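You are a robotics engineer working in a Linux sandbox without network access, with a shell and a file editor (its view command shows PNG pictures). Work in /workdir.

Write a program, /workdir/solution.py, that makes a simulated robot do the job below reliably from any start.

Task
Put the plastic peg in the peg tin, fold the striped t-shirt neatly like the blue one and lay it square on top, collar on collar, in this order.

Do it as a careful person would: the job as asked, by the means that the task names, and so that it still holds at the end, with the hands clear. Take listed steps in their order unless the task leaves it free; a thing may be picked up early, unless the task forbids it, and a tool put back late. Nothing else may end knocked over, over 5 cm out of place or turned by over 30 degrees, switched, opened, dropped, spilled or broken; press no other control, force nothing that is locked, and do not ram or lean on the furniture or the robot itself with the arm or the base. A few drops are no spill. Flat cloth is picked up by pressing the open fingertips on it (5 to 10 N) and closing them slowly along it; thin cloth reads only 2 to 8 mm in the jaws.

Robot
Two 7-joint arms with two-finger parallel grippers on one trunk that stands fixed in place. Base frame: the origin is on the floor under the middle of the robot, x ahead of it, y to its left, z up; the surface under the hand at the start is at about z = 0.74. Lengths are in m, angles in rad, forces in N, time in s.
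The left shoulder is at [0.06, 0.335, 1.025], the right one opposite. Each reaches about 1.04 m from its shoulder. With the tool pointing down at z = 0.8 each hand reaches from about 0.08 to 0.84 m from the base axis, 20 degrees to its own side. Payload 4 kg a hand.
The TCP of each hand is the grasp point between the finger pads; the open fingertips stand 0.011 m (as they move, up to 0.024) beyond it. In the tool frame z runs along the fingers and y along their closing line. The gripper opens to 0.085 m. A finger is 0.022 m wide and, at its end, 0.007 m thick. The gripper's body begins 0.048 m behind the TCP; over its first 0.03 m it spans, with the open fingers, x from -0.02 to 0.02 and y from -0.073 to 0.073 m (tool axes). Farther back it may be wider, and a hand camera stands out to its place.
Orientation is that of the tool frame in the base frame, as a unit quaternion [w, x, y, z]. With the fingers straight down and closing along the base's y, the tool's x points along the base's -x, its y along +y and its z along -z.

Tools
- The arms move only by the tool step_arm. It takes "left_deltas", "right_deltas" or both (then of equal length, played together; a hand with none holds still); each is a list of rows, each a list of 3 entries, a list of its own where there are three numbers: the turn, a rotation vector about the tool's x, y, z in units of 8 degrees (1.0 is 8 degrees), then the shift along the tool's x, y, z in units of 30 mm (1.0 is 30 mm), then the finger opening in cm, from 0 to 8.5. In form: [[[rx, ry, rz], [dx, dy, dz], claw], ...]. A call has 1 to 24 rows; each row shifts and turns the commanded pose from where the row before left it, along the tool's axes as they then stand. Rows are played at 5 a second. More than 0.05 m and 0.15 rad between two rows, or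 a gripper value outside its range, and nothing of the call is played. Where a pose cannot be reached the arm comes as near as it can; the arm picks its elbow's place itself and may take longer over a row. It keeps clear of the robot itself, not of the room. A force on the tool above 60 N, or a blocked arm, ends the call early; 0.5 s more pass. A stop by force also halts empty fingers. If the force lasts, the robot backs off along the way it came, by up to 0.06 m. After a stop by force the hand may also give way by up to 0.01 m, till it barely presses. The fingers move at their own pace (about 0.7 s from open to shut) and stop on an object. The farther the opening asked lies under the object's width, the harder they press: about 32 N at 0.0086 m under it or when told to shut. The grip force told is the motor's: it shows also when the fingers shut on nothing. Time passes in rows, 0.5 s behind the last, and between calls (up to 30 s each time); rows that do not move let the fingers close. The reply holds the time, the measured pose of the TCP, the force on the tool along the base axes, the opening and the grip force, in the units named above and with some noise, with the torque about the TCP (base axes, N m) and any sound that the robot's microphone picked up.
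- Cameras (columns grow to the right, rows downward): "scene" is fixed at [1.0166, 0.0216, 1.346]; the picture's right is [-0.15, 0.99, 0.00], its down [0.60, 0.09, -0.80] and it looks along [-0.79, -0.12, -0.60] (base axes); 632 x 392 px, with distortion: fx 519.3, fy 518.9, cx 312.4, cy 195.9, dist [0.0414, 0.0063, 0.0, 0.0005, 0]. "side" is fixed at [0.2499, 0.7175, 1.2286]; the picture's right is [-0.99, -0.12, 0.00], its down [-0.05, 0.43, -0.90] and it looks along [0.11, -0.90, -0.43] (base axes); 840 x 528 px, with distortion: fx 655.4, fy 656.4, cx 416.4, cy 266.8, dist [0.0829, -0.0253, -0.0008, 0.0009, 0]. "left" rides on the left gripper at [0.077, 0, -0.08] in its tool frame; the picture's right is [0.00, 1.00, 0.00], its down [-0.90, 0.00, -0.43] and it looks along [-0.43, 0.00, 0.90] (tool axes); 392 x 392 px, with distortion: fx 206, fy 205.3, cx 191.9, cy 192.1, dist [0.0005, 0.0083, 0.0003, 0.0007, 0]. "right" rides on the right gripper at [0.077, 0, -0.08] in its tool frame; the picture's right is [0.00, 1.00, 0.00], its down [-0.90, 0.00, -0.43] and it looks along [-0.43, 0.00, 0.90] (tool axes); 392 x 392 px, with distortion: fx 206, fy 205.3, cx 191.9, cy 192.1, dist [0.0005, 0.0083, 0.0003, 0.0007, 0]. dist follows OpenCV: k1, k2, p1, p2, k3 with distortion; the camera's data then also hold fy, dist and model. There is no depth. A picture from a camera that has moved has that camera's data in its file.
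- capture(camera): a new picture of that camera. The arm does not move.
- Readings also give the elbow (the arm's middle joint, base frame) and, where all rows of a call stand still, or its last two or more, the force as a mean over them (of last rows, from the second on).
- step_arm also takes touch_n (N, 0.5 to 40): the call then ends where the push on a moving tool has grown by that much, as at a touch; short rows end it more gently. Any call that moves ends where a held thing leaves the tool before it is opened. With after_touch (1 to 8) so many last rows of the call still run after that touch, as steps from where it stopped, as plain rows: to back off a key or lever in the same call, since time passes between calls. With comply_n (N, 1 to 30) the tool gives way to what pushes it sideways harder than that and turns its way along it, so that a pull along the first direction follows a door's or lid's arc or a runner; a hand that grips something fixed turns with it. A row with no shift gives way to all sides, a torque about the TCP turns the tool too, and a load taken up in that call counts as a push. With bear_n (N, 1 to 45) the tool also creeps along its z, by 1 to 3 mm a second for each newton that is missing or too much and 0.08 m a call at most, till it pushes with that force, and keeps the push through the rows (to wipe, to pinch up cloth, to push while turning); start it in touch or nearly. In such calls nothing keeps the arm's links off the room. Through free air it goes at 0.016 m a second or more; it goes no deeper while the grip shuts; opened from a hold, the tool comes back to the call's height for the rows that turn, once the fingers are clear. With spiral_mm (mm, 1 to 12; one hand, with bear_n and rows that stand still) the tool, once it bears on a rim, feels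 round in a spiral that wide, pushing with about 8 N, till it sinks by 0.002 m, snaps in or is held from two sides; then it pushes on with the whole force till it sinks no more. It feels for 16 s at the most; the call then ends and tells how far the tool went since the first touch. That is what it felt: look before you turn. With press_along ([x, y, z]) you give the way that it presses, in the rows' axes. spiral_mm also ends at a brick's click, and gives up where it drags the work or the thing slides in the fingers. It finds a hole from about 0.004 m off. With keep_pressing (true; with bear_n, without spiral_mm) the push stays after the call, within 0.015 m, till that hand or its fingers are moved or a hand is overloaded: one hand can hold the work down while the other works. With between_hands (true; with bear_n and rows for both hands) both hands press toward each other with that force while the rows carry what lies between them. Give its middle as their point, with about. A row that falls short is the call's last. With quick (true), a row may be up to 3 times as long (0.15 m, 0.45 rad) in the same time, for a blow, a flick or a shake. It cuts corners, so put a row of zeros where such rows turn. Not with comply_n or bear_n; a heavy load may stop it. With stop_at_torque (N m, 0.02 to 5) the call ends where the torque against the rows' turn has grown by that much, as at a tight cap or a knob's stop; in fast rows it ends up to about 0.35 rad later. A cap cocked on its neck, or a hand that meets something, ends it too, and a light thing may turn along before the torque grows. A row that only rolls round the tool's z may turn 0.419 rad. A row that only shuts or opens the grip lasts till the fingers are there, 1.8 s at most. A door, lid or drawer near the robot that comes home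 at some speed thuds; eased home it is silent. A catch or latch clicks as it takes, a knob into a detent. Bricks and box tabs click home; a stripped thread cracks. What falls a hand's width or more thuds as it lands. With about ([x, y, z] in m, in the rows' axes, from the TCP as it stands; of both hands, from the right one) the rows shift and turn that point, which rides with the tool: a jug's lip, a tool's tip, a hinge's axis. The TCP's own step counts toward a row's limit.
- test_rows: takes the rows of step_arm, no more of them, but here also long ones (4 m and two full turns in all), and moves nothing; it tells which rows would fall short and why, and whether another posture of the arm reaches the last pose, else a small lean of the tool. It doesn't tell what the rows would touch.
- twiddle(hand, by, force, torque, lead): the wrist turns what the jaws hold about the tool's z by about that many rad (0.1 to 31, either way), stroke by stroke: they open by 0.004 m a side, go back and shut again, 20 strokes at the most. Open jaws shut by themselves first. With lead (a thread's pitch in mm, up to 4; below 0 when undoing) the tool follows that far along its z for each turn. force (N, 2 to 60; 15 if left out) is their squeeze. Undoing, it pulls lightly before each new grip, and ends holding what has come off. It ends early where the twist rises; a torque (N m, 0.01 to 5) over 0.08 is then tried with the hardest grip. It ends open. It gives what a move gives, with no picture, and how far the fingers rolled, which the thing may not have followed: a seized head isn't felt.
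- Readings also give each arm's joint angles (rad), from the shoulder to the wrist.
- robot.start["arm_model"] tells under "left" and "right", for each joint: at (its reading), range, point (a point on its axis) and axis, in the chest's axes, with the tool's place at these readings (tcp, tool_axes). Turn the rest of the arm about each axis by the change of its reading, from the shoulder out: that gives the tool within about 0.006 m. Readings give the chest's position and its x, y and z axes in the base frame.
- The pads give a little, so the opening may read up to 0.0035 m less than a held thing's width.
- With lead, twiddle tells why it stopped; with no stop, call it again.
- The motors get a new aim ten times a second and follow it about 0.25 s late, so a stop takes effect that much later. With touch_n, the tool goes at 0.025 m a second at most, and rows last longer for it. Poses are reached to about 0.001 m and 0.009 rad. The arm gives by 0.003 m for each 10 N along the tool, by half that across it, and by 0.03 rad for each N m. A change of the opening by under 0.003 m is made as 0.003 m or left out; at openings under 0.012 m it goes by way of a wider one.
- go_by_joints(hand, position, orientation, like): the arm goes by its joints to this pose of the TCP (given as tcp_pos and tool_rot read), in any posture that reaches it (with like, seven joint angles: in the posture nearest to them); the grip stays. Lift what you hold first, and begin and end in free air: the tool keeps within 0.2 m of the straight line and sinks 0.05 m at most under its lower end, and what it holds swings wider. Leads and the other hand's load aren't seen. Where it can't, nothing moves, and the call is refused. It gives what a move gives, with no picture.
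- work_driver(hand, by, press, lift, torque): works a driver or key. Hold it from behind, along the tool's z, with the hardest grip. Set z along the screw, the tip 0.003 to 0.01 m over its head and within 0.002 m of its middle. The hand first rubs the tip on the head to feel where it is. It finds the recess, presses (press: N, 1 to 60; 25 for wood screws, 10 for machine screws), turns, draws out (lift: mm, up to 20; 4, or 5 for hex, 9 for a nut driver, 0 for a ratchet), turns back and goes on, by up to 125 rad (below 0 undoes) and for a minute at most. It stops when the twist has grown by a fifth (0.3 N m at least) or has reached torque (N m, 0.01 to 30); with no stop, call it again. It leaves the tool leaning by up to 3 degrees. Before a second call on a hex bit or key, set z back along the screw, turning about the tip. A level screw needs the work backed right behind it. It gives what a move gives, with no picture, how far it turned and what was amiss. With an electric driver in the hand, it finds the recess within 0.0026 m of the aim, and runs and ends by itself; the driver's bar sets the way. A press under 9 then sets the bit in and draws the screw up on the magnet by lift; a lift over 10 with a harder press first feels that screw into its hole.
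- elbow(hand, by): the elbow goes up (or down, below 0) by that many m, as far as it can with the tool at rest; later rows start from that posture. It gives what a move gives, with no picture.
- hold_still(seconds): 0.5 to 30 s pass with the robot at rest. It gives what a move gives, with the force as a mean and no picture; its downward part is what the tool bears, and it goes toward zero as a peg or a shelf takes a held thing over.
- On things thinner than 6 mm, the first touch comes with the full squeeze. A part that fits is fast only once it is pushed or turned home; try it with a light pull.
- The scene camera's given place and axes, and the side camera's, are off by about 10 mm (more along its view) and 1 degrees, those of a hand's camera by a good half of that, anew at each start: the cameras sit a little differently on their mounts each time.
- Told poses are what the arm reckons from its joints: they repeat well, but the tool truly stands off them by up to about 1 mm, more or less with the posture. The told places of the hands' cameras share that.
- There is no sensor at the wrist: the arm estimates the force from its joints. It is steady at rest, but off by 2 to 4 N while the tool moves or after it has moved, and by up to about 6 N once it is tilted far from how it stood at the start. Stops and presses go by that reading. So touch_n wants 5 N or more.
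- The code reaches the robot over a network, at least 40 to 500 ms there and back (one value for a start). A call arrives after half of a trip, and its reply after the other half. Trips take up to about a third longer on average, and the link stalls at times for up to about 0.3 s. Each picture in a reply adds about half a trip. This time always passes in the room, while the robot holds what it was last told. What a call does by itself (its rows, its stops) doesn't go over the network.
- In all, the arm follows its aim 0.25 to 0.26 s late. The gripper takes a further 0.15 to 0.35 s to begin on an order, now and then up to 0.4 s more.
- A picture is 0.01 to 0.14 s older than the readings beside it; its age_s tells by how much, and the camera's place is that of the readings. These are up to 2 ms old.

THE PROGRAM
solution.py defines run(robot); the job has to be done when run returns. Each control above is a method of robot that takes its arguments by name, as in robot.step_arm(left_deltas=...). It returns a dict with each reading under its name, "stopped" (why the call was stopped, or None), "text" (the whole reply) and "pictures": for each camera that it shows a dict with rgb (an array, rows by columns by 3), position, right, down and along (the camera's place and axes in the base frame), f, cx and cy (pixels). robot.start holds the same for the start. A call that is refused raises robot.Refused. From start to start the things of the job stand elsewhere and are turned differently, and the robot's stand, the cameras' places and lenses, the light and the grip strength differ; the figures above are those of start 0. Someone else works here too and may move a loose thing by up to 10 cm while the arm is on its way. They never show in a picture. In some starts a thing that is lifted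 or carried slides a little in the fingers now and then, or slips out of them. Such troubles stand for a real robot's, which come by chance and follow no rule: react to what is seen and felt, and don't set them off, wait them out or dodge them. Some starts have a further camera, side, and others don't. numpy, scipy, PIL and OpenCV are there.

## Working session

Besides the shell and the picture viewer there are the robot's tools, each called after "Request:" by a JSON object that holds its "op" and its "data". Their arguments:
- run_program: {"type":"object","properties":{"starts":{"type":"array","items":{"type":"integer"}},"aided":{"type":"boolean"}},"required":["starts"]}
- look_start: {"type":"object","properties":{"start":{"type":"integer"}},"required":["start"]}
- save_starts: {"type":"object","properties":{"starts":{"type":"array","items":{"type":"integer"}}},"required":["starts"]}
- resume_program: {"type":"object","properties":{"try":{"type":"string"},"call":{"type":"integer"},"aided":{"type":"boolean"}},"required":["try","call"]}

Start 0 reads:
clock: 0.0
left_tcp_pos: [0.4425, 0.1256, 1.0531]
left_tool_rot: [0.0, 0.0, 1.0, 0.0]
left_wrist_force: [0.0, 0.0, 0.0]
left_ft_torque: [0.0, 0.0, 0.0]
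left_finger_gap: 0.0851
left_grasp_force: 0.1
left_joint angles: [0.07, 0.365, -0.607, 1.456, 0.209, 1.386, 2.456]
left_elbow: [0.207, 0.3259, 1.4191]
right_tcp_pos: [0.5488, -0.3028, 0.9829]
right_tool_rot: [-0.001, 0.001, 1.0, 0.0]
right_wrist_force: [0.0, 0.0, 0.0]
right_ft_torque: [0.0, 0.0, 0.0]
right_finger_gap: 0.0851
right_grasp_force: 0.0
right_joint angles: [-0.513, 0.702, -1.051, 1.41, 0.606, 1.375, 2.592]
right_elbow: [0.288, -0.4691, 1.3499]
chest position: [0.0001, 0.0, 1.0248]
chest axes: [[1.0, 0.0, 0.0], [0.0, 1.0, 0.0], [0.0, 0.0, 1.0]]
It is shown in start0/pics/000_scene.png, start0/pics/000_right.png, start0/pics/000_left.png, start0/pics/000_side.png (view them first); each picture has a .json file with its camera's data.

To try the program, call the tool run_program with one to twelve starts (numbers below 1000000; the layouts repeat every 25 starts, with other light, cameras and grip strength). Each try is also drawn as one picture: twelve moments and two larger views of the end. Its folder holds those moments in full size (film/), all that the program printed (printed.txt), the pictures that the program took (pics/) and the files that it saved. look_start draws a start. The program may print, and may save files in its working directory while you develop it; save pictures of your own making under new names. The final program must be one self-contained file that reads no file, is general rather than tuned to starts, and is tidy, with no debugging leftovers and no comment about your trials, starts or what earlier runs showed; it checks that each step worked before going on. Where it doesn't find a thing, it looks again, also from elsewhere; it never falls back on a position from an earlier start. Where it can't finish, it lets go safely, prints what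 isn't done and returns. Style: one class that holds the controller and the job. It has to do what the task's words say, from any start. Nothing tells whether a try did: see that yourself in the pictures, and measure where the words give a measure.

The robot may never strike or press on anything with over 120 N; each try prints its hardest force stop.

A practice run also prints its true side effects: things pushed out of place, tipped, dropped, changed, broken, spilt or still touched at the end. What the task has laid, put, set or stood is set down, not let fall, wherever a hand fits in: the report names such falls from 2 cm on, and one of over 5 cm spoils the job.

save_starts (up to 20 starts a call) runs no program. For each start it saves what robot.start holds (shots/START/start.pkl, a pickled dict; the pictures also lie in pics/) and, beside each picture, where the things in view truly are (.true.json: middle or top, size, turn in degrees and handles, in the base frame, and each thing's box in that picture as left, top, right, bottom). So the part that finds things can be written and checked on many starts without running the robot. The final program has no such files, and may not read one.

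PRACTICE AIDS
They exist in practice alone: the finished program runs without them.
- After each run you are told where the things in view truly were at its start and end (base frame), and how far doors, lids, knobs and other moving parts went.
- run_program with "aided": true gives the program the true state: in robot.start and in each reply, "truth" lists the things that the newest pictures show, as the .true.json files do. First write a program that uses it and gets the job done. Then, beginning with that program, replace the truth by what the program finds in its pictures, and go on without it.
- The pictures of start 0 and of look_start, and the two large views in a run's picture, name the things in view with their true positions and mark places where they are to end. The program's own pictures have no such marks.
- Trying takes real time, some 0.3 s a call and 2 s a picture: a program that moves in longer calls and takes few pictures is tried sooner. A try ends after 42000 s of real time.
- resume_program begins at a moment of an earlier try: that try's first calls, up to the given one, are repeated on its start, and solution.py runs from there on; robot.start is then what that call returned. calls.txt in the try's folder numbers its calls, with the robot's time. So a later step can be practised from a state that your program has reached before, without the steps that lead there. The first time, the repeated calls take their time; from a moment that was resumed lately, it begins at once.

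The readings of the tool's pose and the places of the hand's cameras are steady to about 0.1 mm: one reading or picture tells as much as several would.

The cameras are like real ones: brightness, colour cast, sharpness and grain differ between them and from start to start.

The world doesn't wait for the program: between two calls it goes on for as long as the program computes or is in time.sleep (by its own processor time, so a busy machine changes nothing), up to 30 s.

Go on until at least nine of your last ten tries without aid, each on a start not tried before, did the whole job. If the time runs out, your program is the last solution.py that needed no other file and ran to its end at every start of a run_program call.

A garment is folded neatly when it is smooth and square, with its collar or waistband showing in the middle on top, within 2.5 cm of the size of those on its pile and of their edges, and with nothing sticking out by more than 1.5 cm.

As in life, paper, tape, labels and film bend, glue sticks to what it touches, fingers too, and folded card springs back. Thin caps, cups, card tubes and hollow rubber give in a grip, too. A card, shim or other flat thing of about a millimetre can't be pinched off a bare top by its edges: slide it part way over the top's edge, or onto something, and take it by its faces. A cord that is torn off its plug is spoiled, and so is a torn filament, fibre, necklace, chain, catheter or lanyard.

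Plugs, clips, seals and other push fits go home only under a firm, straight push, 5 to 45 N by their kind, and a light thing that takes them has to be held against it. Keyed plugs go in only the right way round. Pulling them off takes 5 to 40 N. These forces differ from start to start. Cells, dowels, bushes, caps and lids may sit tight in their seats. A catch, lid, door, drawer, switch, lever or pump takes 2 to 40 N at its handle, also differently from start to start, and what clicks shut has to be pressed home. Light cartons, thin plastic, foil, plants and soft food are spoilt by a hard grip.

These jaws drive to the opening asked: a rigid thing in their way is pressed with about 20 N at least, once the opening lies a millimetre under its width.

```bash
cd /workdir; ls -laR . | head -50; for f in start0/pics/*.json; do echo $f; cat $f; echo; done; nproc; free -g; python3 -V; pip list 2>/dev/null
```

```text
.:
total 16
drwxr-xr-x  4 agent agent 4096 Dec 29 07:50 .
drwxr-xr-x 22 root  root  4096 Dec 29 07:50 ..
drwxr-xr-x  2 agent agent 4096 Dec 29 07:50 pics
drwxr-xr-x  3 agent agent 4096 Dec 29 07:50 start0

./pics:
total 8
drwxr-xr-x 2 agent agent 4096 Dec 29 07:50 .
drwxr-xr-x 4 agent agent 4096 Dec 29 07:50 ..

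./start0:
total 12
drwxr-xr-x 3 agent agent 4096 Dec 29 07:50 .
drwxr-xr-x 4 agent agent 4096 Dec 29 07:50 ..
drwxr-xr-x 2 agent agent 4096 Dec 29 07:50 pics

./start0/pics:
total 1272
drwxr-xr-x 2 agent agent   4096 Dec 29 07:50 .
drwxr-xr-x 3 agent agent   4096 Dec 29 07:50 ..
-rw-r--r-- 1 agent agent    267 Jan  1  1970 000_left.json
-rw-r--r-- 1 agent agent 233196 Jan  1  1970 000_left.png
-rw-r--r-- 1 agent agent    269 Jan  1  1970 000_right.json
-rw-r--r-- 1 agent agent 188731 Jan  1  1970 000_right.png
-rw-r--r-- 1 agent agent    270 Jan  1  1970 000_scene.json
-rw-r--r-- 1 agent agent 328914 Jan  1  1970 000_scene.png
-rw-r--r-- 1 agent agent    277 Jan  1  1970 000_side.json
-rw-r--r-- 1 agent agent 518472 Jan  1  1970 000_side.png
start0/pics/000_left.json
{"position": [0.3662, 0.1262, 1.1324], "right": [-0.0, 1.0, 0.0002], "down": [0.9017, -0.0, 0.4324], "along": [0.4324, 0.0002, -0.9017], "f": 206.0, "cx": 191.9, "cy": 192.1, "fy": 205.3, "dist": [0.0005, 0.0083, 0.0003, 0.0007, 0], "model": "radial", "age_s": 0.023}
start0/pics/000_right.json
{"position": [0.4723, -0.302, 1.0632], "right": [0.001, 1.0, 0.0004], "down": [0.9026, -0.0011, 0.4303], "along": [0.4303, -0.0, -0.9026], "f": 206.0, "cx": 191.9, "cy": 192.1, "fy": 205.3, "dist": [0.0005, 0.0083, 0.0003, 0.0007, 0], "model": "radial", "age_s": 0.045}
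start0/pics/000_scene.json
{"position": [1.0166, 0.0216, 1.346], "right": [-0.1547, 0.988, 0.0], "down": [0.5965, 0.0934, -0.7971], "along": [-0.7875, -0.1233, -0.6038], "f": 519.3, "cx": 312.4, "cy": 195.9, "fy": 518.9, "dist": [0.0414, 0.0063, 0.0, 0.0005, 0], "model": "radial", "age_s": 0.052}
start0/pics/000_side.json
{"position": [0.2499, 0.7175, 1.2286], "right": [-0.9928, -0.1198, 0.0], "down": [-0.0517, 0.4286, -0.902], "along": [0.1081, -0.8955, -0.4317], "f": 655.4, "cx": 416.4, "cy": 266.8, "fy": 656.4, "dist": [0.0829, -0.0253, -0.0008, 0.0009, 0], "model": "radial", "age_s": 0.082}
2
               total        used        free      shared  buff/cache   available
Mem:               3           0           3           0           0           3
Swap:              0           0           0
Python 3.13.15
```

View /workdir/start0/pics/000_scene.png

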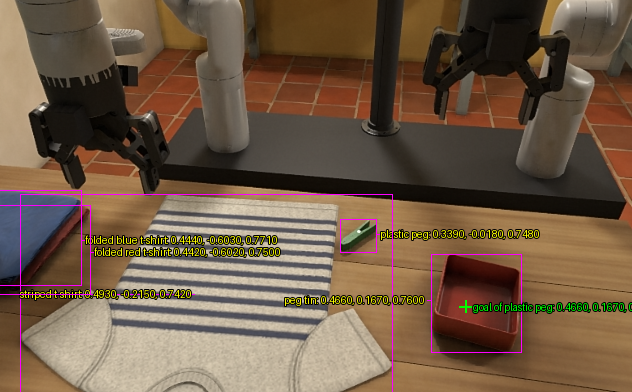

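View /workdir/start0/pics/000_side.png

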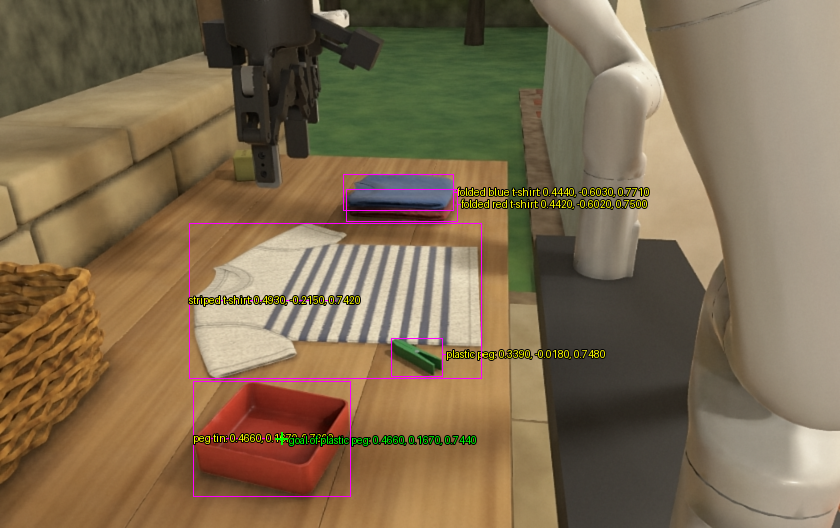

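View /workdir/start0/pics/000_left.png

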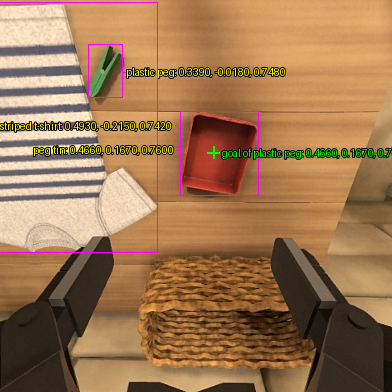

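View /workdir/start0/pics/000_right.png

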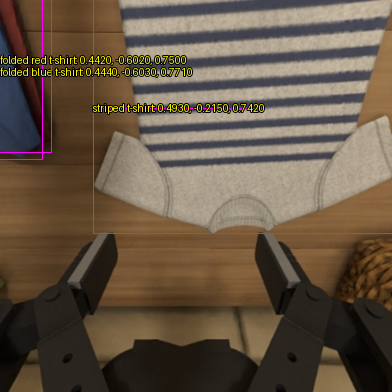

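Request:
{"op": "save_starts", "data": {"starts": [0,1,2,3,4,5,6,7,8,9,10,11,12,13,14,15,16,17,18,19]}}

```text
shots/0: start.pkl, pics/000_scene.true.json, pics/000_right.true.json, pics/000_left.true.json, pics/000_side.true.json
shots/1: start.pkl, pics/000_scene.true.json, pics/000_right.true.json, pics/000_left.true.json, pics/000_side.true.json
shots/2: start.pkl, pics/000_scene.true.json, pics/000_right.true.json, pics/000_left.true.json, pics/000_side.true.json
shots/3: start.pkl, pics/000_scene.true.json, pics/000_right.true.json, pics/000_left.true.json, pics/000_side.true.json
shots/4: start.pkl, pics/000_scene.true.json, pics/000_right.true.json, pics/000_left.true.json, pics/000_side.true.json
shots/5: start.pkl, pics/000_scene.true.json, pics/000_right.true.json, pics/000_left.true.json, pics/000_side.true.json
shots/6: start.pkl, pics/000_scene.true.json, pics/000_right.true.json, pics/000_left.true.json, pics/000_side.true.json
shots/7: start.pkl, pics/000_scene.true.json, pics/000_right.true.json, pics/000_left.true.json, pics/000_side.true.json
shots/8: start.pkl, pics/000_scene.true.json, pics/000_right.true.json, pics/000_left.true.json, pics/000_side.true.json
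shots/9: start.pkl, pics/000_scene.true.json, pics/000_right.true.json, pics/000_left.true.json, pics/000_side.true.json
shots/10: start.pkl, pics/000_scene.true.json, pics/000_right.true.json, pics/000_left.true.json, pics/000_side.true.json
shots/11: start.pkl, pics/000_scene.true.json, pics/000_right.true.json, pics/000_left.true.json, pics/000_side.true.json
shots/12: start.pkl, pics/000_scene.true.json, pics/000_right.true.json, pics/000_left.true.json, pics/000_side.true.json
shots/13: start.pkl, pics/000_scene.true.json, pics/000_right.true.json, pics/000_left.true.json, pics/000_side.true.json
shots/14: start.pkl, pics/000_scene.true.json, pics/000_right.true.json, pics/000_left.true.json, pics/000_side.true.json
shots/15: start.pkl, pics/000_scene.true.json, pics/000_right.true.json, pics/000_left.true.json, pics/000_side.true.json
shots/16: start.pkl, pics/000_scene.true.json, pics/000_right.true.json, pics/000_left.true.json, pics/000_side.true.json
shots/17: start.pkl, pics/000_scene.true.json, pics/000_right.true.json, pics/000_left.true.json, pics/000_side.true.json
shots/18: start.pkl, pics/000_scene.true.json, pics/000_right.true.json, pics/000_left.true.json, pics/000_side.true.json
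shots/19: start.pkl, pics/000_scene.true.json, pics/000_right.true.json, pics/000_left.true.json, pics/000_side.true.json
```

```bash
cd /workdir; ls -R shots/0; python3 -c "
import pickle,pprint
d=pickle.load(open('shots/0/start.pkl','rb'))
for k,v in d.items():
    if k=='pictures':
        for c,p in v.items(): print(c,{a:(b if a!='rgb' else b.shape) for a,b in p.items()})
    else: print(k,repr(v))
"; cat shots/0/pics/000_scene.true.json; python3 -c "import cv2,scipy,numpy;print(cv2.__version__,scipy.__version__,numpy.__version__)"; python3 -c "import matplotlib"
```

```text
shots/0:
pics
start.pkl

shots/0/pics:
000_left.json
000_left.png
000_left.true.json
000_right.json
000_right.png
000_right.true.json
000_scene.json
000_scene.png
000_scene.true.json
000_side.json
000_side.png
000_side.true.json
stopped None
text 'clock: 0.0\nleft_tcp_pos: [0.4425, 0.1256, 1.0531]\nleft_tool_rot: [0.0, 0.0, 1.0, 0.0]\nleft_wrist_force: [0.0, 0.0, 0.0]\nleft_ft_torque: [0.0, 0.0, 0.0]\nleft_finger_gap: 0.0851\nleft_grasp_force: 0.1\nleft_joint angles: [0.07, 0.365, -0.607, 1.456, 0.209, 1.386, 2.456]\nleft_elbow: [0.207, 0.3259, 1.4191]\nright_tcp_pos: [0.5488, -0.3028, 0.9829]\nright_tool_rot: [-0.001, 0.001, 1.0, 0.0]\nright_wrist_force: [0.0, 0.0, 0.0]\nright_ft_torque: [0.0, 0.0, 0.0]\nright_finger_gap: 0.0851\nright_grasp_force: 0.0\nright_joint angles: [-0.513, 0.702, -1.051, 1.41, 0.606, 1.375, 2.592]\nright_elbow: [0.288, -0.4691, 1.3499]\nchest position: [0.0001, 0.0, 1.0248]\nchest axes: [[1.0, 0.0, 0.0], [0.0, 1.0, 0.0], [0.0, 0.0, 1.0]]'
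clock 0.0
left_tcp_pos [0.4425, 0.1256, 1.0531]
left_tool_rot [0.0, 0.0, 1.0, 0.0]
left_wrist_force [0.0, 0.0, 0.0]
left_ft_torque [0.0, 0.0, 0.0]
left_finger_gap 0.0851
left_grasp_force 0.1
left_joint angles [0.07, 0.365, -0.607, 1.456, 0.209, 1.386, 2.456]
left_elbow [0.207, 0.3259, 1.4191]
right_tcp_pos [0.5488, -0.3028, 0.9829]
right_tool_rot [-0.001, 0.001, 1.0, 0.0]
right_wrist_force [0.0, 0.0, 0.0]
right_ft_torque [0.0, 0.0, 0.0]
right_finger_gap 0.0851
right_grasp_force 0.0
right_joint angles [-0.513, 0.702, -1.051, 1.41, 0.606, 1.375, 2.592]
right_elbow [0.288, -0.4691, 1.3499]
chest position [0.0001, 0.0, 1.0248]
chest axes [[1.0, 0.0, 0.0], [0.0, 1.0, 0.0], [0.0, 0.0, 1.0]]
scene {'position': array([1.0166, 0.0216, 1.346 ]), 'right': array([-0.1547,  0.988 ,  0.    ]), 'down': array([ 0.5965,  0.0934, -0.7971]), 'along': array([-0.7875, -0.1233, -0.6038]), 'f': 519.3, 'cx': 312.4, 'cy': 195.9, 'fy': 518.9, 'dist': array([0.0414, 0.0063, 0.    , 0.0005, 0.    ]), 'model': 'radial', 'age_s': 0.052, 'rgb': (392, 632, 3)}
right {'position': array([ 0.4723, -0.302 ,  1.0632]), 'right': array([1.e-03, 1.e+00, 4.e-04]), 'down': array([ 0.9026, -0.0011,  0.4303]), 'along': array([ 0.4303, -0.    , -0.9026]), 'f': 206.0, 'cx': 191.9, 'cy': 192.1, 'fy': 205.3, 'dist': array([0.0005, 0.0083, 0.0003, 0.0007, 0.    ]), 'model': 'radial', 'age_s': 0.045, 'rgb': (392, 392, 3)}
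left {'position': array([0.3662, 0.1262, 1.1324]), 'right': array([-0.e+00,  1.e+00,  2.e-04]), 'down': array([ 0.9017, -0.    ,  0.4324]), 'along': array([ 4.324e-01,  2.000e-04, -9.017e-01]), 'f': 206.0, 'cx': 191.9, 'cy': 192.1, 'fy': 205.3, 'dist': array([0.0005, 0.0083, 0.0003, 0.0007, 0.    ]), 'model': 'radial', 'age_s': 0.023, 'rgb': (392, 392, 3)}
side {'position': array([0.2499, 0.7175, 1.2286]), 'right': array([-0.9928, -0.1198,  0.    ]), 'down': array([-0.0517,  0.4286, -0.902 ]), 'along': array([ 0.1081, -0.8955, -0.4317]), 'f': 655.4, 'cx': 416.4, 'cy': 266.8, 'fy': 656.4, 'dist': array([ 0.0829, -0.0253, -0.0008,  0.0009,  0.    ]), 'model': 'radial', 'age_s': 0.082, 'rgb': (528, 840, 3)}
arm_model {'left': {'at': [0.06981, 0.3653, -0.6079, 1.4556, 0.20944, 1.38544, 2.45638], 'range': [[-3.05433, 3.05433], [-2.19911, 2.19911], [-3.05433, 3.05433], [0.03491, 2.53073], [-3.05433, 3.05433], [-2.04204, 2.04204], [-3.05433, 3.05433]], 'point': [[0.06, 0.33, -0.1284], [0.0604, 0.3354, 0.0], [0.1358, 0.3365, 0.1965], [0.207, 0.3263, 0.3943], [0.3619, 0.1916, 0.3573], [0.4424, 0.1256, 0.3378], [0.4424, 0.1255, 0.1703]], 'axis': [[0.0, 0.0, -1.0], [0.0697, 0.9976, 0.0], [0.3564, -0.0249, 0.934], [0.5894, 0.7816, -0.2041], [0.7611, -0.622, -0.1839], [0.6328, 0.7743, 0.0003], [0.0005, -0.0001, -1.0]], 'slides': [False, False, False, False, False, False, False], 'tcp': [0.4425, 0.1255, 0.0283], 'tool_axes': [[-1.0, 0.0001, -0.0005], [0.0001, 1.0, -0.0001], [0.0005, -0.0001, -1.0]]}, 'right': {'at': [-0.514, 0.70092, -1.05104, 1.41075, 0.60615, 1.37619, 2.59251], 'range': [[-3.05433, 3.05433], [-2.19911, 2.19911], [-3.05433, 3.05433], [0.03491, 2.53073], [-3.05433, 3.05433], [-2.04204, 2.04204], [-3.05433, 3.05433]], 'point': [[0.06, -0.33, -0.1284], [0.0574, -0.3347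, 0.0], [0.1724, -0.4069, 0.1608], [0.2884, -0.4688, 0.3251], [0.4607, -0.3574, 0.2882], [0.5493, -0.3031, 0.2676], [0.549, -0.3029, 0.1001]], 'axis': [[0.0, 0.0, 1.0], [0.4917, 0.8708, 0.0], [-0.5616, 0.3171, -0.7642], [-0.3334, 0.7587, 0.5597], [-0.8371, -0.5114, 0.1945], [-0.5211, 0.8535, 0.0011], [0.0015, -0.0004, 1.0]], 'slides': [False, False, False, False, False, False, False], 'tcp': [0.5488, -0.3028, -0.0419], 'tool_axes': [[-1.0, 0.001, 0.0015], [0.001, 1.0, 0.0004], [-0.0015, 0.0004, -1.0]]}}
{"time_s": 0.0, "things": [{"name": "plastic peg", "centre": [0.339, -0.018, 0.748], "size": [0.08, 0.018, 0.016], "yaw": 144.0, "tilt": 0, "foot_top_z": [0.74, 0.756], "box": [340, 219, 376, 252]}, {"name": "peg tin", "top": [0.466, 0.167, 0.744], "size": [0.104, 0.124], "yaw": -101.0}, {"name": "striped t-shirt", "centre": [0.493, -0.215, 0.742], "corners": [[0.271, -0.393, 0.742], [0.621, -0.461, 0.743], [0.595, 0.043, 0.743], [0.253, -0.061, 0.742]], "top_z": 0.748, "own_corners": [[0.253, -0.061, 0.742], [0.271, -0.393, 0.742], [0.621, -0.461, 0.743], [0.595, 0.043, 0.743]], "lies_open": 1.0, "neck": [0.696, -0.204, 0.742], "box": [20, 194, 392, 397]}, {"name": "peg tin", "centre": [0.466, 0.167, 0.76], "size": [0.11, 0.13, 0.04], "yaw": -101.0, "tilt": 0, "foot_top_z": [0.74, 0.78], "box": [431, 254, 521, 352]}, {"name": "folded blue t-shirt", "centre": [0.444, -0.603, 0.771], "size": [0.189, 0.229, 0.021], "yaw": -91.0, "tilt": 0, "foot_top_z": [0.761, 0.782], "box": [-13, 190, 81, 285]}, {"name": "folded red t-shirt", "centre": [0.442, -0.602, 0.75], "size": [0.189, 0.229, 0.021], "yaw": -94.0, "tilt": 0, "foot_top_z": [0.738, 0.762], "box": [-13, 205, 90, 294]}]}4.12.0 1.16.1 2.3.5Traceback (most recent call last):
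  File "<string>", line 1, in <module>
    import matplotlib
ModuleNotFoundError: No module named 'matplotlib'
```

Request:
{"op": "save_starts", "data": {"starts": [20,21,22,23,24,25,26,27,28,29,30,31,32,33,34,35,36,37,38,39]}}

```text
shots/20: start.pkl, pics/000_scene.true.json, pics/000_right.true.json, pics/000_left.true.json, pics/000_side.true.json
shots/21: start.pkl, pics/000_scene.true.json, pics/000_right.true.json, pics/000_left.true.json, pics/000_side.true.json
shots/22: start.pkl, pics/000_scene.true.json, pics/000_right.true.json, pics/000_left.true.json, pics/000_side.true.json
shots/23: start.pkl, pics/000_scene.true.json, pics/000_right.true.json, pics/000_left.true.json, pics/000_side.true.json
shots/24: start.pkl, pics/000_scene.true.json, pics/000_right.true.json, pics/000_left.true.json, pics/000_side.true.json
shots/25: start.pkl, pics/000_scene.true.json, pics/000_right.true.json, pics/000_left.true.json, pics/000_side.true.json
shots/26: start.pkl, pics/000_scene.true.json, pics/000_right.true.json, pics/000_left.true.json, pics/000_side.true.json
shots/27: start.pkl, pics/000_scene.true.json, pics/000_right.true.json, pics/000_left.true.json, pics/000_side.true.json
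shots/28: start.pkl, pics/000_scene.true.json, pics/000_right.true.json, pics/000_left.true.json, pics/000_side.true.json
shots/29: start.pkl, pics/000_scene.true.json, pics/000_right.true.json, pics/000_left.true.json, pics/000_side.true.json
shots/30: start.pkl, pics/000_scene.true.json, pics/000_right.true.json, pics/000_left.true.json, pics/000_side.true.json
shots/31: start.pkl, pics/000_scene.true.json, pics/000_right.true.json, pics/000_left.true.json, pics/000_side.true.json
shots/32: start.pkl, pics/000_scene.true.json, pics/000_right.true.json, pics/000_left.true.json, pics/000_side.true.json
shots/33: start.pkl, pics/000_scene.true.json, pics/000_right.true.json, pics/000_left.true.json, pics/000_side.true.json
shots/34: start.pkl, pics/000_scene.true.json, pics/000_right.true.json, pics/000_left.true.json, pics/000_side.true.json
shots/35: start.pkl, pics/000_scene.true.json, pics/000_right.true.json, pics/000_left.true.json, pics/000_side.true.json
shots/36: start.pkl, pics/000_scene.true.json, pics/000_right.true.json, pics/000_left.true.json, pics/000_side.true.json
shots/37: start.pkl, pics/000_scene.true.json, pics/000_right.true.json, pics/000_left.true.json, pics/000_side.true.json
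shots/38: start.pkl, pics/000_scene.true.json, pics/000_right.true.json, pics/000_left.true.json, pics/000_side.true.json
shots/39: start.pkl, pics/000_scene.true.json, pics/000_right.true.json, pics/000_left.true.json, pics/000_side.true.json
```

```bash
cd /workdir; mkdir -p dev; cat > dev/summ.py <<'E'
import json,glob,pickle,sys,os
for s in range(int(sys.argv[1]),int(sys.argv[2])):
    d=pickle.load(open(f'shots/{s}/start.pkl','rb'))
    T={}
    for f in glob.glob(f'shots/{s}/pics/*.true.json'):
        for t in json.load(open(f))['things']:
            T[t['name']+('_top' if 'top' in t else '')]=t
    print('==',s,list(d['pictures']),'L',d['left_tcp_pos'],'R',d['right_tcp_pos'],d['chest position'],d['pictures']['scene']['position'])
    for n,t in sorted(T.items()):
        if n.endswith('_top'): continue
        if 'corners' in t: print('  ',n,t['centre'],t['own_corners'],'neck',t['neck'],t['top_z'])
        else: print('  ',n,t['centre'],t['size'],t['yaw'],t['foot_top_z'])
E
python3 dev/summ.py 0 27
```

```text
== 0 ['scene', 'right', 'left', 'side'] L [0.4425, 0.1256, 1.0531] R [0.5488, -0.3028, 0.9829] [0.0001, 0.0, 1.0248] [1.0166 0.0216 1.346 ]
   folded blue t-shirt [0.444, -0.603, 0.771] [0.189, 0.229, 0.021] -91.0 [0.761, 0.782]
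   folded red t-shirt [0.442, -0.602, 0.75] [0.189, 0.229, 0.021] -94.0 [0.738, 0.762]
   peg tin [0.466, 0.167, 0.76] [0.11, 0.13, 0.04] -101.0 [0.74, 0.78]
   plastic peg [0.339, -0.018, 0.748] [0.08, 0.018, 0.016] 144.0 [0.74, 0.756]
   striped t-shirt [0.493, -0.215, 0.742] [[0.253, -0.061, 0.742], [0.271, -0.393, 0.742], [0.621, -0.461, 0.743], [0.595, 0.043, 0.743]] neck [0.696, -0.204, 0.742] 0.748
== 1 ['scene', 'right', 'left', 'side'] L [0.4402, 0.133, 1.0818] R [0.4824, -0.2502, 1.0016] [0.0, 0.0001, 1.0249] [ 0.7712 -0.0977  1.5205]
   folded blue t-shirt [0.43, -0.62, 0.771] [0.189, 0.229, 0.021] -115.0 [0.761, 0.782]
   folded red t-shirt [0.428, -0.611, 0.75] [0.189, 0.229, 0.021] -118.0 [0.738, 0.762]
   peg tin [0.414, 0.136, 0.76] [0.11, 0.13, 0.04] -97.0 [0.74, 0.78]
   plastic peg [0.267, 0.069, 0.748] [0.08, 0.018, 0.016] 43.0 [0.74, 0.756]
   striped t-shirt [0.493, -0.215, 0.742] [[0.253, -0.061, 0.742], [0.271, -0.393, 0.742], [0.621, -0.461, 0.743], [0.595, 0.043, 0.743]] neck [0.696, -0.204, 0.742] 0.748
== 2 ['scene', 'right', 'left', 'side'] L [0.4347, 0.3268, 1.0821] R [0.5134, -0.177, 1.0249] [0.0, -0.0, 1.0247] [0.8032 0.2713 1.517 ]
   peg tin [0.407, 0.188, 0.76] [0.11, 0.13, 0.04] -78.0 [0.74, 0.78]
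   plastic peg [0.407, 0.334, 0.748] [0.08, 0.018, 0.016] 123.0 [0.74, 0.756]
   striped t-shirt [0.457, -0.129, 0.742] [[0.217, 0.025, 0.742], [0.235, -0.307, 0.742], [0.585, -0.375, 0.743], [0.559, 0.129, 0.743]] neck [0.66, -0.118, 0.742] 0.748
== 3 ['scene', 'right', 'left', 'side'] L [0.5026, 0.4342, 1.0754] R [0.5302, -0.1183, 0.9777] [0.0, 0.0, 1.0247] [0.2429 0.7613 1.4085]
   peg tin [0.517, 0.3, 0.76] [0.11, 0.13, 0.04] -85.0 [0.74, 0.78]
   plastic peg [0.36, 0.327, 0.748] [0.08, 0.018, 0.016] -156.0 [0.74, 0.756]
   striped t-shirt [0.493, -0.065, 0.742] [[0.253, 0.089, 0.742], [0.271, -0.243, 0.742], [0.621, -0.311, 0.743], [0.595, 0.193, 0.743]] neck [0.696, -0.054, 0.742] 0.748
   washing basket [0.82, 0.36, 0.81] [0.38, 0.21, 0.14] -90.0 [0.74, 0.88]
== 4 ['scene', 'right', 'left', 'side'] L [0.4893, 0.2367, 1.0421] R [0.5098, -0.1886, 1.0097] [0.0001, 0.0001, 1.0248] [1.0807 0.2533 1.328 ]
   folded blue t-shirt [0.586, -0.499, 0.771] [0.189, 0.229, 0.021] -84.0 [0.761, 0.782]
   folded red t-shirt [0.586, -0.492, 0.75] [0.189, 0.229, 0.021] -86.0 [0.738, 0.762]
   peg tin [0.569, 0.235, 0.76] [0.11, 0.13, 0.04] -106.0 [0.74, 0.78]
   plastic peg [0.387, 0.102, 0.748] [0.08, 0.018, 0.016] 35.0 [0.74, 0.756]
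   striped t-shirt [0.593, -0.115, 0.742] [[0.353, 0.039, 0.742], [0.371, -0.293, 0.742], [0.721, -0.361, 0.743], [0.695, 0.143, 0.743]] neck [0.796, -0.104, 0.742] 0.748
== 5 ['scene', 'right', 'left', 'side'] L [0.4985, 0.216, 1.0382] R [0.4638, -0.2832, 1.0261] [-0.0, 0.0, 1.0249] [ 0.7046 -0.4358  1.5067]
   peg tin [0.476, 0.141, 0.76] [0.11, 0.13, 0.04] -76.0 [0.74, 0.78]
   plastic peg [0.316, 0.157, 0.748] [0.08, 0.018, 0.016] 45.0 [0.74, 0.756]
   striped t-shirt [0.468, -0.21, 0.742] [[0.228, -0.056, 0.742], [0.246, -0.389, 0.742], [0.596, -0.456, 0.743], [0.569, 0.048, 0.743]] neck [0.671, -0.199, 0.742] 0.749
   washing basket [0.82, 0.21, 0.81] [0.38, 0.21, 0.14] -90.0 [0.74, 0.88]
== 6 ['scene', 'right', 'left', 'side'] L [0.5197, 0.1587, 0.9874] R [0.4539, -0.2998, 1.0811] [-0.0001, 0.0, 1.0249] [ 1.0122 -0.0257  1.4355]
   peg tin [0.596, 0.07, 0.76] [0.11, 0.13, 0.04] -91.0 [0.74, 0.78]
   plastic peg [0.452, 0.055, 0.748] [0.08, 0.018, 0.016] 14.0 [0.74, 0.756]
   striped t-shirt [0.62, -0.213, 0.742] [[0.381, -0.058, 0.742], [0.397, -0.39, 0.742], [0.747, -0.459, 0.743], [0.722, 0.044, 0.742]] neck [0.823, -0.203, 0.742] 0.749
== 7 ['scene', 'right', 'left', 'side'] L [0.4435, 0.3143, 1.0605] R [0.536, -0.0896, 0.9795] [0.0, 0.0002, 1.0249] [ 1.0678 -0.4912  1.6453]
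   peg tin [0.522, 0.252, 0.76] [0.11, 0.13, 0.04] -102.0 [0.74, 0.78]
   plastic peg [0.336, 0.26, 0.748] [0.08, 0.018, 0.016] -121.0 [0.74, 0.756]
   striped t-shirt [0.543, -0.115, 0.742] [[0.303, 0.039, 0.742], [0.32, -0.293, 0.742], [0.671, -0.361, 0.743], [0.645, 0.143, 0.743]] neck [0.746, -0.104, 0.742] 0.748
== 8 ['scene', 'right', 'left', 'side'] L [0.5445, 0.2554, 0.9726] R [0.4802, -0.2548, 1.059] [-0.0001, -0.0001, 1.0251] [1.1404 0.3114 1.7452]
   peg tin [0.567, 0.167, 0.76] [0.11, 0.13, 0.04] -96.0 [0.74, 0.78]
   plastic peg [0.423, 0.097, 0.748] [0.08, 0.018, 0.016] 16.0 [0.74, 0.756]
   striped t-shirt [0.593, -0.165, 0.742] [[0.353, -0.011, 0.742], [0.37, -0.343, 0.742], [0.721, -0.411, 0.743], [0.695, 0.093, 0.743]] neck [0.796, -0.154, 0.742] 0.748
   washing basket [0.92, 0.26, 0.81] [0.38, 0.21, 0.14] -90.0 [0.74, 0.88]
== 9 ['scene', 'right', 'left', 'side'] L [0.5185, 0.1633, 1.0154] R [0.5052, -0.1997, 1.0327] [-0.0, -0.0001, 1.0249] [ 1.19   -0.1913  1.6961]
   peg tin [0.535, 0.153, 0.76] [0.11, 0.13, 0.04] -79.0 [0.74, 0.78]
   plastic peg [0.357, 0.154, 0.748] [0.08, 0.018, 0.016] 25.0 [0.74, 0.756]
   striped t-shirt [0.543, -0.215, 0.742] [[0.303, -0.061, 0.742], [0.32, -0.393, 0.742], [0.671, -0.461, 0.743], [0.645, 0.043, 0.743]] neck [0.746, -0.204, 0.742] 0.748
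   washing basket [0.87, 0.21, 0.81] [0.38, 0.21, 0.14] -90.0 [0.74, 0.88]
== 10 ['scene', 'right', 'left', 'side'] L [0.5074, 0.1941, 1.0245] R [0.543, -0.3134, 0.9963] [-0.0001, -0.0001, 1.0249] [0.9321 0.0866 1.5742]
   folded blue t-shirt [0.505, -0.659, 0.771] [0.189, 0.229, 0.021] -116.0 [0.761, 0.782]
   folded red t-shirt [0.503, -0.65, 0.75] [0.189, 0.229, 0.021] -119.0 [0.738, 0.762]
   peg tin [0.584, 0.172, 0.76] [0.11, 0.13, 0.04] -112.0 [0.74, 0.78]
   plastic peg [0.373, 0.129, 0.748] [0.08, 0.018, 0.016] 32.0 [0.74, 0.756]
   striped t-shirt [0.576, -0.229, 0.742] [[0.335, -0.076, 0.742], [0.355, -0.409, 0.742], [0.705, -0.474, 0.743], [0.676, 0.03, 0.743]] neck [0.779, -0.217, 0.742] 0.749
== 11 ['scene', 'right', 'left', 'side'] L [0.4777, 0.2581, 1.0588] R [0.4343, -0.1517, 1.0557] [-0.0, -0.0002, 1.0248] [0.8301 0.2031 1.4972]
   peg tin [0.5, 0.19, 0.76] [0.11, 0.13, 0.04] -90.0 [0.74, 0.78]
   plastic peg [0.329, 0.226, 0.748] [0.08, 0.018, 0.016] -62.0 [0.74, 0.756]
   striped t-shirt [0.531, -0.131, 0.742] [[0.291, 0.023, 0.742], [0.309, -0.31, 0.742], [0.659, -0.377, 0.743], [0.632, 0.127, 0.743]] neck [0.734, -0.12, 0.742] 0.748
== 12 ['scene', 'right', 'left', 'side'] L [0.5199, 0.1588, 1.0087] R [0.4947, -0.2251, 1.0585] [0.0001, 0.0001, 1.0247] [ 0.9681 -0.1967  1.4339]
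   peg tin [0.554, 0.166, 0.76] [0.11, 0.13, 0.04] -87.0 [0.74, 0.78]
   plastic peg [0.434, 0.123, 0.748] [0.08, 0.018, 0.016] 91.0 [0.74, 0.756]
   striped t-shirt [0.528, -0.185, 0.742] [[0.287, -0.032, 0.742], [0.307, -0.365, 0.742], [0.657, -0.43, 0.743], [0.628, 0.074, 0.743]] neck [0.731, -0.173, 0.742] 0.748
   washing basket [0.87, 0.26, 0.81] [0.38, 0.21, 0.14] -90.0 [0.74, 0.88]
== 13 ['scene', 'right', 'left', 'side'] L [0.5084, 0.1927, 0.9748] R [0.4382, -0.1392, 1.0761] [-0.0001, 0.0001, 1.0249] [1.2276 0.2145 1.7097]
   peg tin [0.579, 0.231, 0.76] [0.11, 0.13, 0.04] -94.0 [0.74, 0.78]
   plastic peg [0.466, 0.13, 0.748] [0.08, 0.018, 0.016] -103.0 [0.74, 0.756]
   striped t-shirt [0.643, -0.115, 0.742] [[0.403, 0.039, 0.742], [0.42, -0.293, 0.742], [0.771, -0.361, 0.743], [0.745, 0.143, 0.743]] neck [0.846, -0.104, 0.742] 0.748
== 14 ['scene', 'right', 'left', 'side'] L [0.4887, 0.3804, 0.9982] R [0.5352, -0.0932, 0.9769] [-0.0001, 0.0, 1.0248] [1.0918 0.4639 1.686 ]
   peg tin [0.443, 0.296, 0.76] [0.11, 0.13, 0.04] -112.0 [0.74, 0.78]
   plastic peg [0.29, 0.195, 0.748] [0.08, 0.018, 0.016] 13.0 [0.74, 0.756]
   striped t-shirt [0.493, -0.065, 0.742] [[0.253, 0.089, 0.742], [0.271, -0.243, 0.742], [0.621, -0.311, 0.743], [0.595, 0.193, 0.743]] neck [0.696, -0.054, 0.742] 0.748
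   washing basket [0.82, 0.36, 0.81] [0.38, 0.21, 0.14] -90.0 [0.74, 0.88]
== 15 ['scene', 'right', 'left', 'side'] L [0.5091, 0.1904, 0.9863] R [0.5239, -0.3444, 1.0058] [0.0002, 0.0, 1.0249] [ 0.8882 -0.3296  1.5488]
   folded blue t-shirt [0.615, -0.65, 0.771] [0.189, 0.229, 0.021] -90.0 [0.761, 0.782]
   folded red t-shirt [0.613, -0.647, 0.75] [0.189, 0.229, 0.021] -92.0 [0.738, 0.762]
   peg tin [0.574, 0.173, 0.76] [0.11, 0.13, 0.04] -91.0 [0.74, 0.78]
   plastic peg [0.404, 0.031, 0.748] [0.08, 0.018, 0.016] 3.0 [0.74, 0.756]
   striped t-shirt [0.593, -0.215, 0.742] [[0.353, -0.061, 0.742], [0.37, -0.393, 0.742], [0.721, -0.461, 0.743], [0.695, 0.043, 0.743]] neck [0.796, -0.204, 0.742] 0.748
== 16 ['scene', 'right', 'left', 'side'] L [0.5245, 0.1422, 1.0239] R [0.5369, -0.3649, 1.0293] [-0.0, -0.0001, 1.0248] [ 1.157  -0.2178  1.4027]
   folded blue t-shirt [0.619, -0.599, 0.771] [0.189, 0.229, 0.021] -95.0 [0.761, 0.782]
   folded red t-shirt [0.617, -0.601, 0.75] [0.189, 0.229, 0.021] -97.0 [0.738, 0.762]
   peg tin [0.664, 0.144, 0.76] [0.11, 0.13, 0.04] -88.0 [0.74, 0.78]
   plastic peg [0.442, -0.018, 0.748] [0.08, 0.018, 0.016] 30.0 [0.74, 0.756]
   striped t-shirt [0.643, -0.215, 0.742] [[0.403, -0.061, 0.742], [0.42, -0.393, 0.742], [0.771, -0.461, 0.743], [0.745, 0.043, 0.743]] neck [0.846, -0.204, 0.742] 0.748
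== 17 ['scene', 'right', 'left', 'side'] L [0.5045, 0.2013, 1.0031] R [0.4246, -0.1777, 1.0752] [0.0002, 0.0001, 1.0248] [ 0.7872 -0.425   1.4696]
   peg tin [0.636, 0.207, 0.76] [0.11, 0.13, 0.04] -91.0 [0.74, 0.78]
   plastic peg [0.555, 0.066, 0.748] [0.08, 0.018, 0.016] 8.0 [0.74, 0.756]
   striped t-shirt [0.643, -0.165, 0.742] [[0.403, -0.011, 0.742], [0.42, -0.343, 0.742], [0.771, -0.411, 0.743], [0.745, 0.093, 0.743]] neck [0.846, -0.154, 0.742] 0.748
== 18 ['scene', 'right', 'left', 'side'] L [0.5068, 0.1953, 1.0323] R [0.4173, -0.1936, 1.0786] [-0.0001, 0.0002, 1.0248] [0.8604 0.2951 1.4974]
   peg tin [0.535, 0.165, 0.76] [0.11, 0.13, 0.04] -119.0 [0.74, 0.78]
   plastic peg [0.453, 0.0, 0.748] [0.08, 0.018, 0.016] 22.0 [0.74, 0.756]
   striped t-shirt [0.543, -0.215, 0.742] [[0.303, -0.061, 0.742], [0.321, -0.393, 0.742], [0.671, -0.461, 0.743], [0.645, 0.043, 0.743]] neck [0.746, -0.204, 0.742] 0.748
   washing basket [0.87, 0.21, 0.81] [0.38, 0.21, 0.14] -90.0 [0.74, 0.88]
== 19 ['scene', 'right', 'left', 'side'] L [0.5151, 0.2643, 1.022] R [0.4904, -0.2336, 0.98] [-0.0, 0.0, 1.0249] [0.9435 0.2065 1.4391]
   folded blue t-shirt [0.579, -0.574, 0.771] [0.189, 0.229, 0.021] -65.0 [0.761, 0.782]
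   folded red t-shirt [0.576, -0.574, 0.75] [0.189, 0.229, 0.021] -68.0 [0.738, 0.762]
   peg tin [0.551, 0.152, 0.76] [0.11, 0.13, 0.04] -81.0 [0.74, 0.78]
   plastic peg [0.373, 0.142, 0.748] [0.08, 0.018, 0.016] 109.0 [0.74, 0.756]
   striped t-shirt [0.593, -0.165, 0.742] [[0.353, -0.011, 0.742], [0.37, -0.343, 0.742], [0.721, -0.411, 0.743], [0.695, 0.093, 0.743]] neck [0.796, -0.154, 0.742] 0.748
== 20 ['scene', 'right', 'left', 'side'] L [0.5296, 0.1225, 0.9874] R [0.5268, -0.341, 1.0085] [0.0, -0.0001, 1.0249] [ 0.0414 -0.4282  1.6068]
   folded blue t-shirt [0.438, -0.651, 0.771] [0.189, 0.229, 0.021] -79.0 [0.761, 0.782]
   folded red t-shirt [0.437, -0.642, 0.75] [0.189, 0.229, 0.021] -81.0 [0.738, 0.762]
   peg tin [0.602, 0.136, 0.76] [0.11, 0.13, 0.04] -65.0 [0.74, 0.78]
   plastic peg [0.386, 0.074, 0.748] [0.08, 0.018, 0.016] 13.0 [0.74, 0.756]
   striped t-shirt [0.543, -0.215, 0.742] [[0.303, -0.061, 0.742], [0.32, -0.393, 0.742], [0.671, -0.461, 0.743], [0.645, 0.043, 0.743]] neck [0.746, -0.204, 0.742] 0.748
   washing basket [0.87, 0.21, 0.81] [0.38, 0.21, 0.14] -90.0 [0.74, 0.88]
== 21 ['scene', 'right', 'left', 'side'] L [0.4876, 0.2391, 1.0712] R [0.5149, -0.1738, 1.0379] [-0.0001, 0.0, 1.025] [ 1.2243 -0.399   1.5363]
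   peg tin [0.522, 0.202, 0.76] [0.11, 0.13, 0.04] -109.0 [0.74, 0.78]
   plastic peg [0.366, 0.093, 0.748] [0.08, 0.018, 0.016] -20.0 [0.74, 0.756]
   striped t-shirt [0.593, -0.165, 0.742] [[0.353, -0.011, 0.742], [0.37, -0.343, 0.742], [0.721, -0.411, 0.743], [0.695, 0.093, 0.743]] neck [0.796, -0.154, 0.742] 0.748
== 22 ['scene', 'right', 'left', 'side'] L [0.4428, 0.1235, 1.0703] R [0.4923, -0.2289, 0.995] [0.0001, 0.0, 1.0247] [0.8448 0.3431 1.3965]
   peg tin [0.469, 0.165, 0.76] [0.11, 0.13, 0.04] -94.0 [0.74, 0.78]
   plastic peg [0.378, 0.031, 0.748] [0.08, 0.018, 0.016] 54.0 [0.74, 0.756]
   striped t-shirt [0.479, -0.209, 0.742] [[0.241, -0.052, 0.742], [0.255, -0.385, 0.742], [0.604, -0.456, 0.743], [0.583, 0.048, 0.742]] neck [0.682, -0.201, 0.742] 0.748
== 23 ['scene', 'right', 'left', 'side'] L [0.5629, 0.3168, 0.9925] R [0.5386, -0.2436, 0.994] [0.0002, -0.0002, 1.0247] [ 1.1271 -0.245   1.3253]
   folded blue t-shirt [0.545, -0.517, 0.771] [0.189, 0.229, 0.021] -85.0 [0.761, 0.782]
   folded red t-shirt [0.545, -0.511, 0.75] [0.189, 0.229, 0.021] -87.0 [0.738, 0.762]
   peg tin [0.654, 0.218, 0.76] [0.11, 0.13, 0.04] -83.0 [0.74, 0.78]
   plastic peg [0.448, 0.115, 0.748] [0.08, 0.018, 0.016] 126.0 [0.74, 0.756]
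   striped t-shirt [0.643, -0.115, 0.742] [[0.403, 0.039, 0.742], [0.42, -0.293, 0.742], [0.771, -0.361, 0.743], [0.745, 0.143, 0.743]] neck [0.846, -0.104, 0.742] 0.748
== 24 ['scene', 'right', 'left', 'side'] L [0.4721, 0.2691, 1.0305] R [0.5074, -0.1936, 0.9858] [0.0001, -0.0, 1.0249] [1.0354 0.1752 1.4146]
   folded blue t-shirt [0.592, -0.569, 0.771] [0.189, 0.229, 0.021] -87.0 [0.761, 0.782]
   folded red t-shirt [0.592, -0.565, 0.75] [0.189, 0.229, 0.021] -90.0 [0.738, 0.762]
   peg tin [0.596, 0.189, 0.76] [0.11, 0.13, 0.04] -98.0 [0.74, 0.78]
   plastic peg [0.458, 0.184, 0.748] [0.08, 0.018, 0.016] -48.0 [0.74, 0.756]
   striped t-shirt [0.593, -0.165, 0.742] [[0.353, -0.011, 0.742], [0.371, -0.343, 0.742], [0.721, -0.411, 0.743], [0.695, 0.093, 0.743]] neck [0.796, -0.154, 0.742] 0.748
== 25 ['scene', 'right', 'left', 'side'] L [0.5221, 0.1502, 1.0092] R [0.524, -0.2731, 0.9979] [-0.0, 0.0002, 1.0247] [1.0084 0.1245 1.3151]
   folded blue t-shirt [0.444, -0.603, 0.771] [0.189, 0.229, 0.021] -91.0 [0.761, 0.782]
   folded red t-shirt [0.442, -0.602, 0.75] [0.189, 0.229, 0.021] -94.0 [0.738, 0.762]
   peg tin [0.466, 0.167, 0.76] [0.11, 0.13, 0.04] -101.0 [0.74, 0.78]
   plastic peg [0.339, -0.018, 0.748] [0.08, 0.018, 0.016] 144.0 [0.74, 0.756]
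   striped t-shirt [0.493, -0.215, 0.742] [[0.253, -0.061, 0.742], [0.271, -0.393, 0.742], [0.621, -0.461, 0.743], [0.595, 0.043, 0.743]] neck [0.696, -0.204, 0.742] 0.748
   washing basket [0.82, 0.21, 0.81] [0.38, 0.21, 0.14] -90.0 [0.74, 0.88]
== 26 ['scene', 'right', 'left', 'side'] L [0.5319, 0.112, 0.977] R [0.4783, -0.3369, 1.0381] [-0.0, -0.0, 1.0248] [1.0156 0.4271 1.6648]
   folded blue t-shirt [0.43, -0.62, 0.771] [0.189, 0.229, 0.021] -115.0 [0.761, 0.782]
   folded red t-shirt [0.428, -0.611, 0.75] [0.189, 0.229, 0.021] -118.0 [0.738, 0.762]
   peg tin [0.414, 0.136, 0.76] [0.11, 0.13, 0.04] -97.0 [0.74, 0.78]
   plastic peg [0.267, 0.069, 0.748] [0.08, 0.018, 0.016] 43.0 [0.74, 0.756]
   striped t-shirt [0.493, -0.215, 0.742] [[0.253, -0.061, 0.742], [0.271, -0.393, 0.742], [0.621, -0.461, 0.743], [0.595, 0.043, 0.743]] neck [0.696, -0.204, 0.742] 0.748
   washing basket [0.82, 0.21, 0.81] [0.38, 0.21, 0.14] -90.0 [0.74, 0.88]
```

```bash
cd /workdir; cat > dev/mont.py <<'E'
import sys,cv2,numpy as np
def mont(files,out,cols,w,h,labels=None):
    ims=[]
    for i,f in enumerate(files):
        im=cv2.imread(f) if isinstance(f,str) else f
        if im is None: im=np.zeros((h,w,3),np.uint8)
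        im=cv2.resize(im,(w,h),interpolation=cv2.INTER_AREA)
        if labels: cv2.putText(im,str(labels[i]),(4,16),cv2.FONT_HERSHEY_SIMPLEX,0.55,(0,255,255),2)
        ims.append(im)
    while len(ims)%cols: ims.append(np.zeros((h,w,3),np.uint8))
    cv2.imwrite(out,np.vstack([np.hstack(ims[i:i+cols]) for i in range(0,len(ims),cols)]))
if __name__=='__main__':
    out,cols,w,h=sys.argv[1],*map(int,sys.argv[2:5])
    mont(sys.argv[5:],out,cols,w,h,[f.replace('/pics','')[-24:-4] for f in sys.argv[5:]])
E
python3 dev/mont.py dev/m_scene.png 4 400 248 $(for i in $(seq 0 19); do echo shots/$i/pics/000_scene.png; done)
python3 dev/mont.py dev/m_side.png 4 400 248 $(for i in $(seq 0 19); do echo shots/$i/pics/000_side.png; done)
```

```text
(no output)
```

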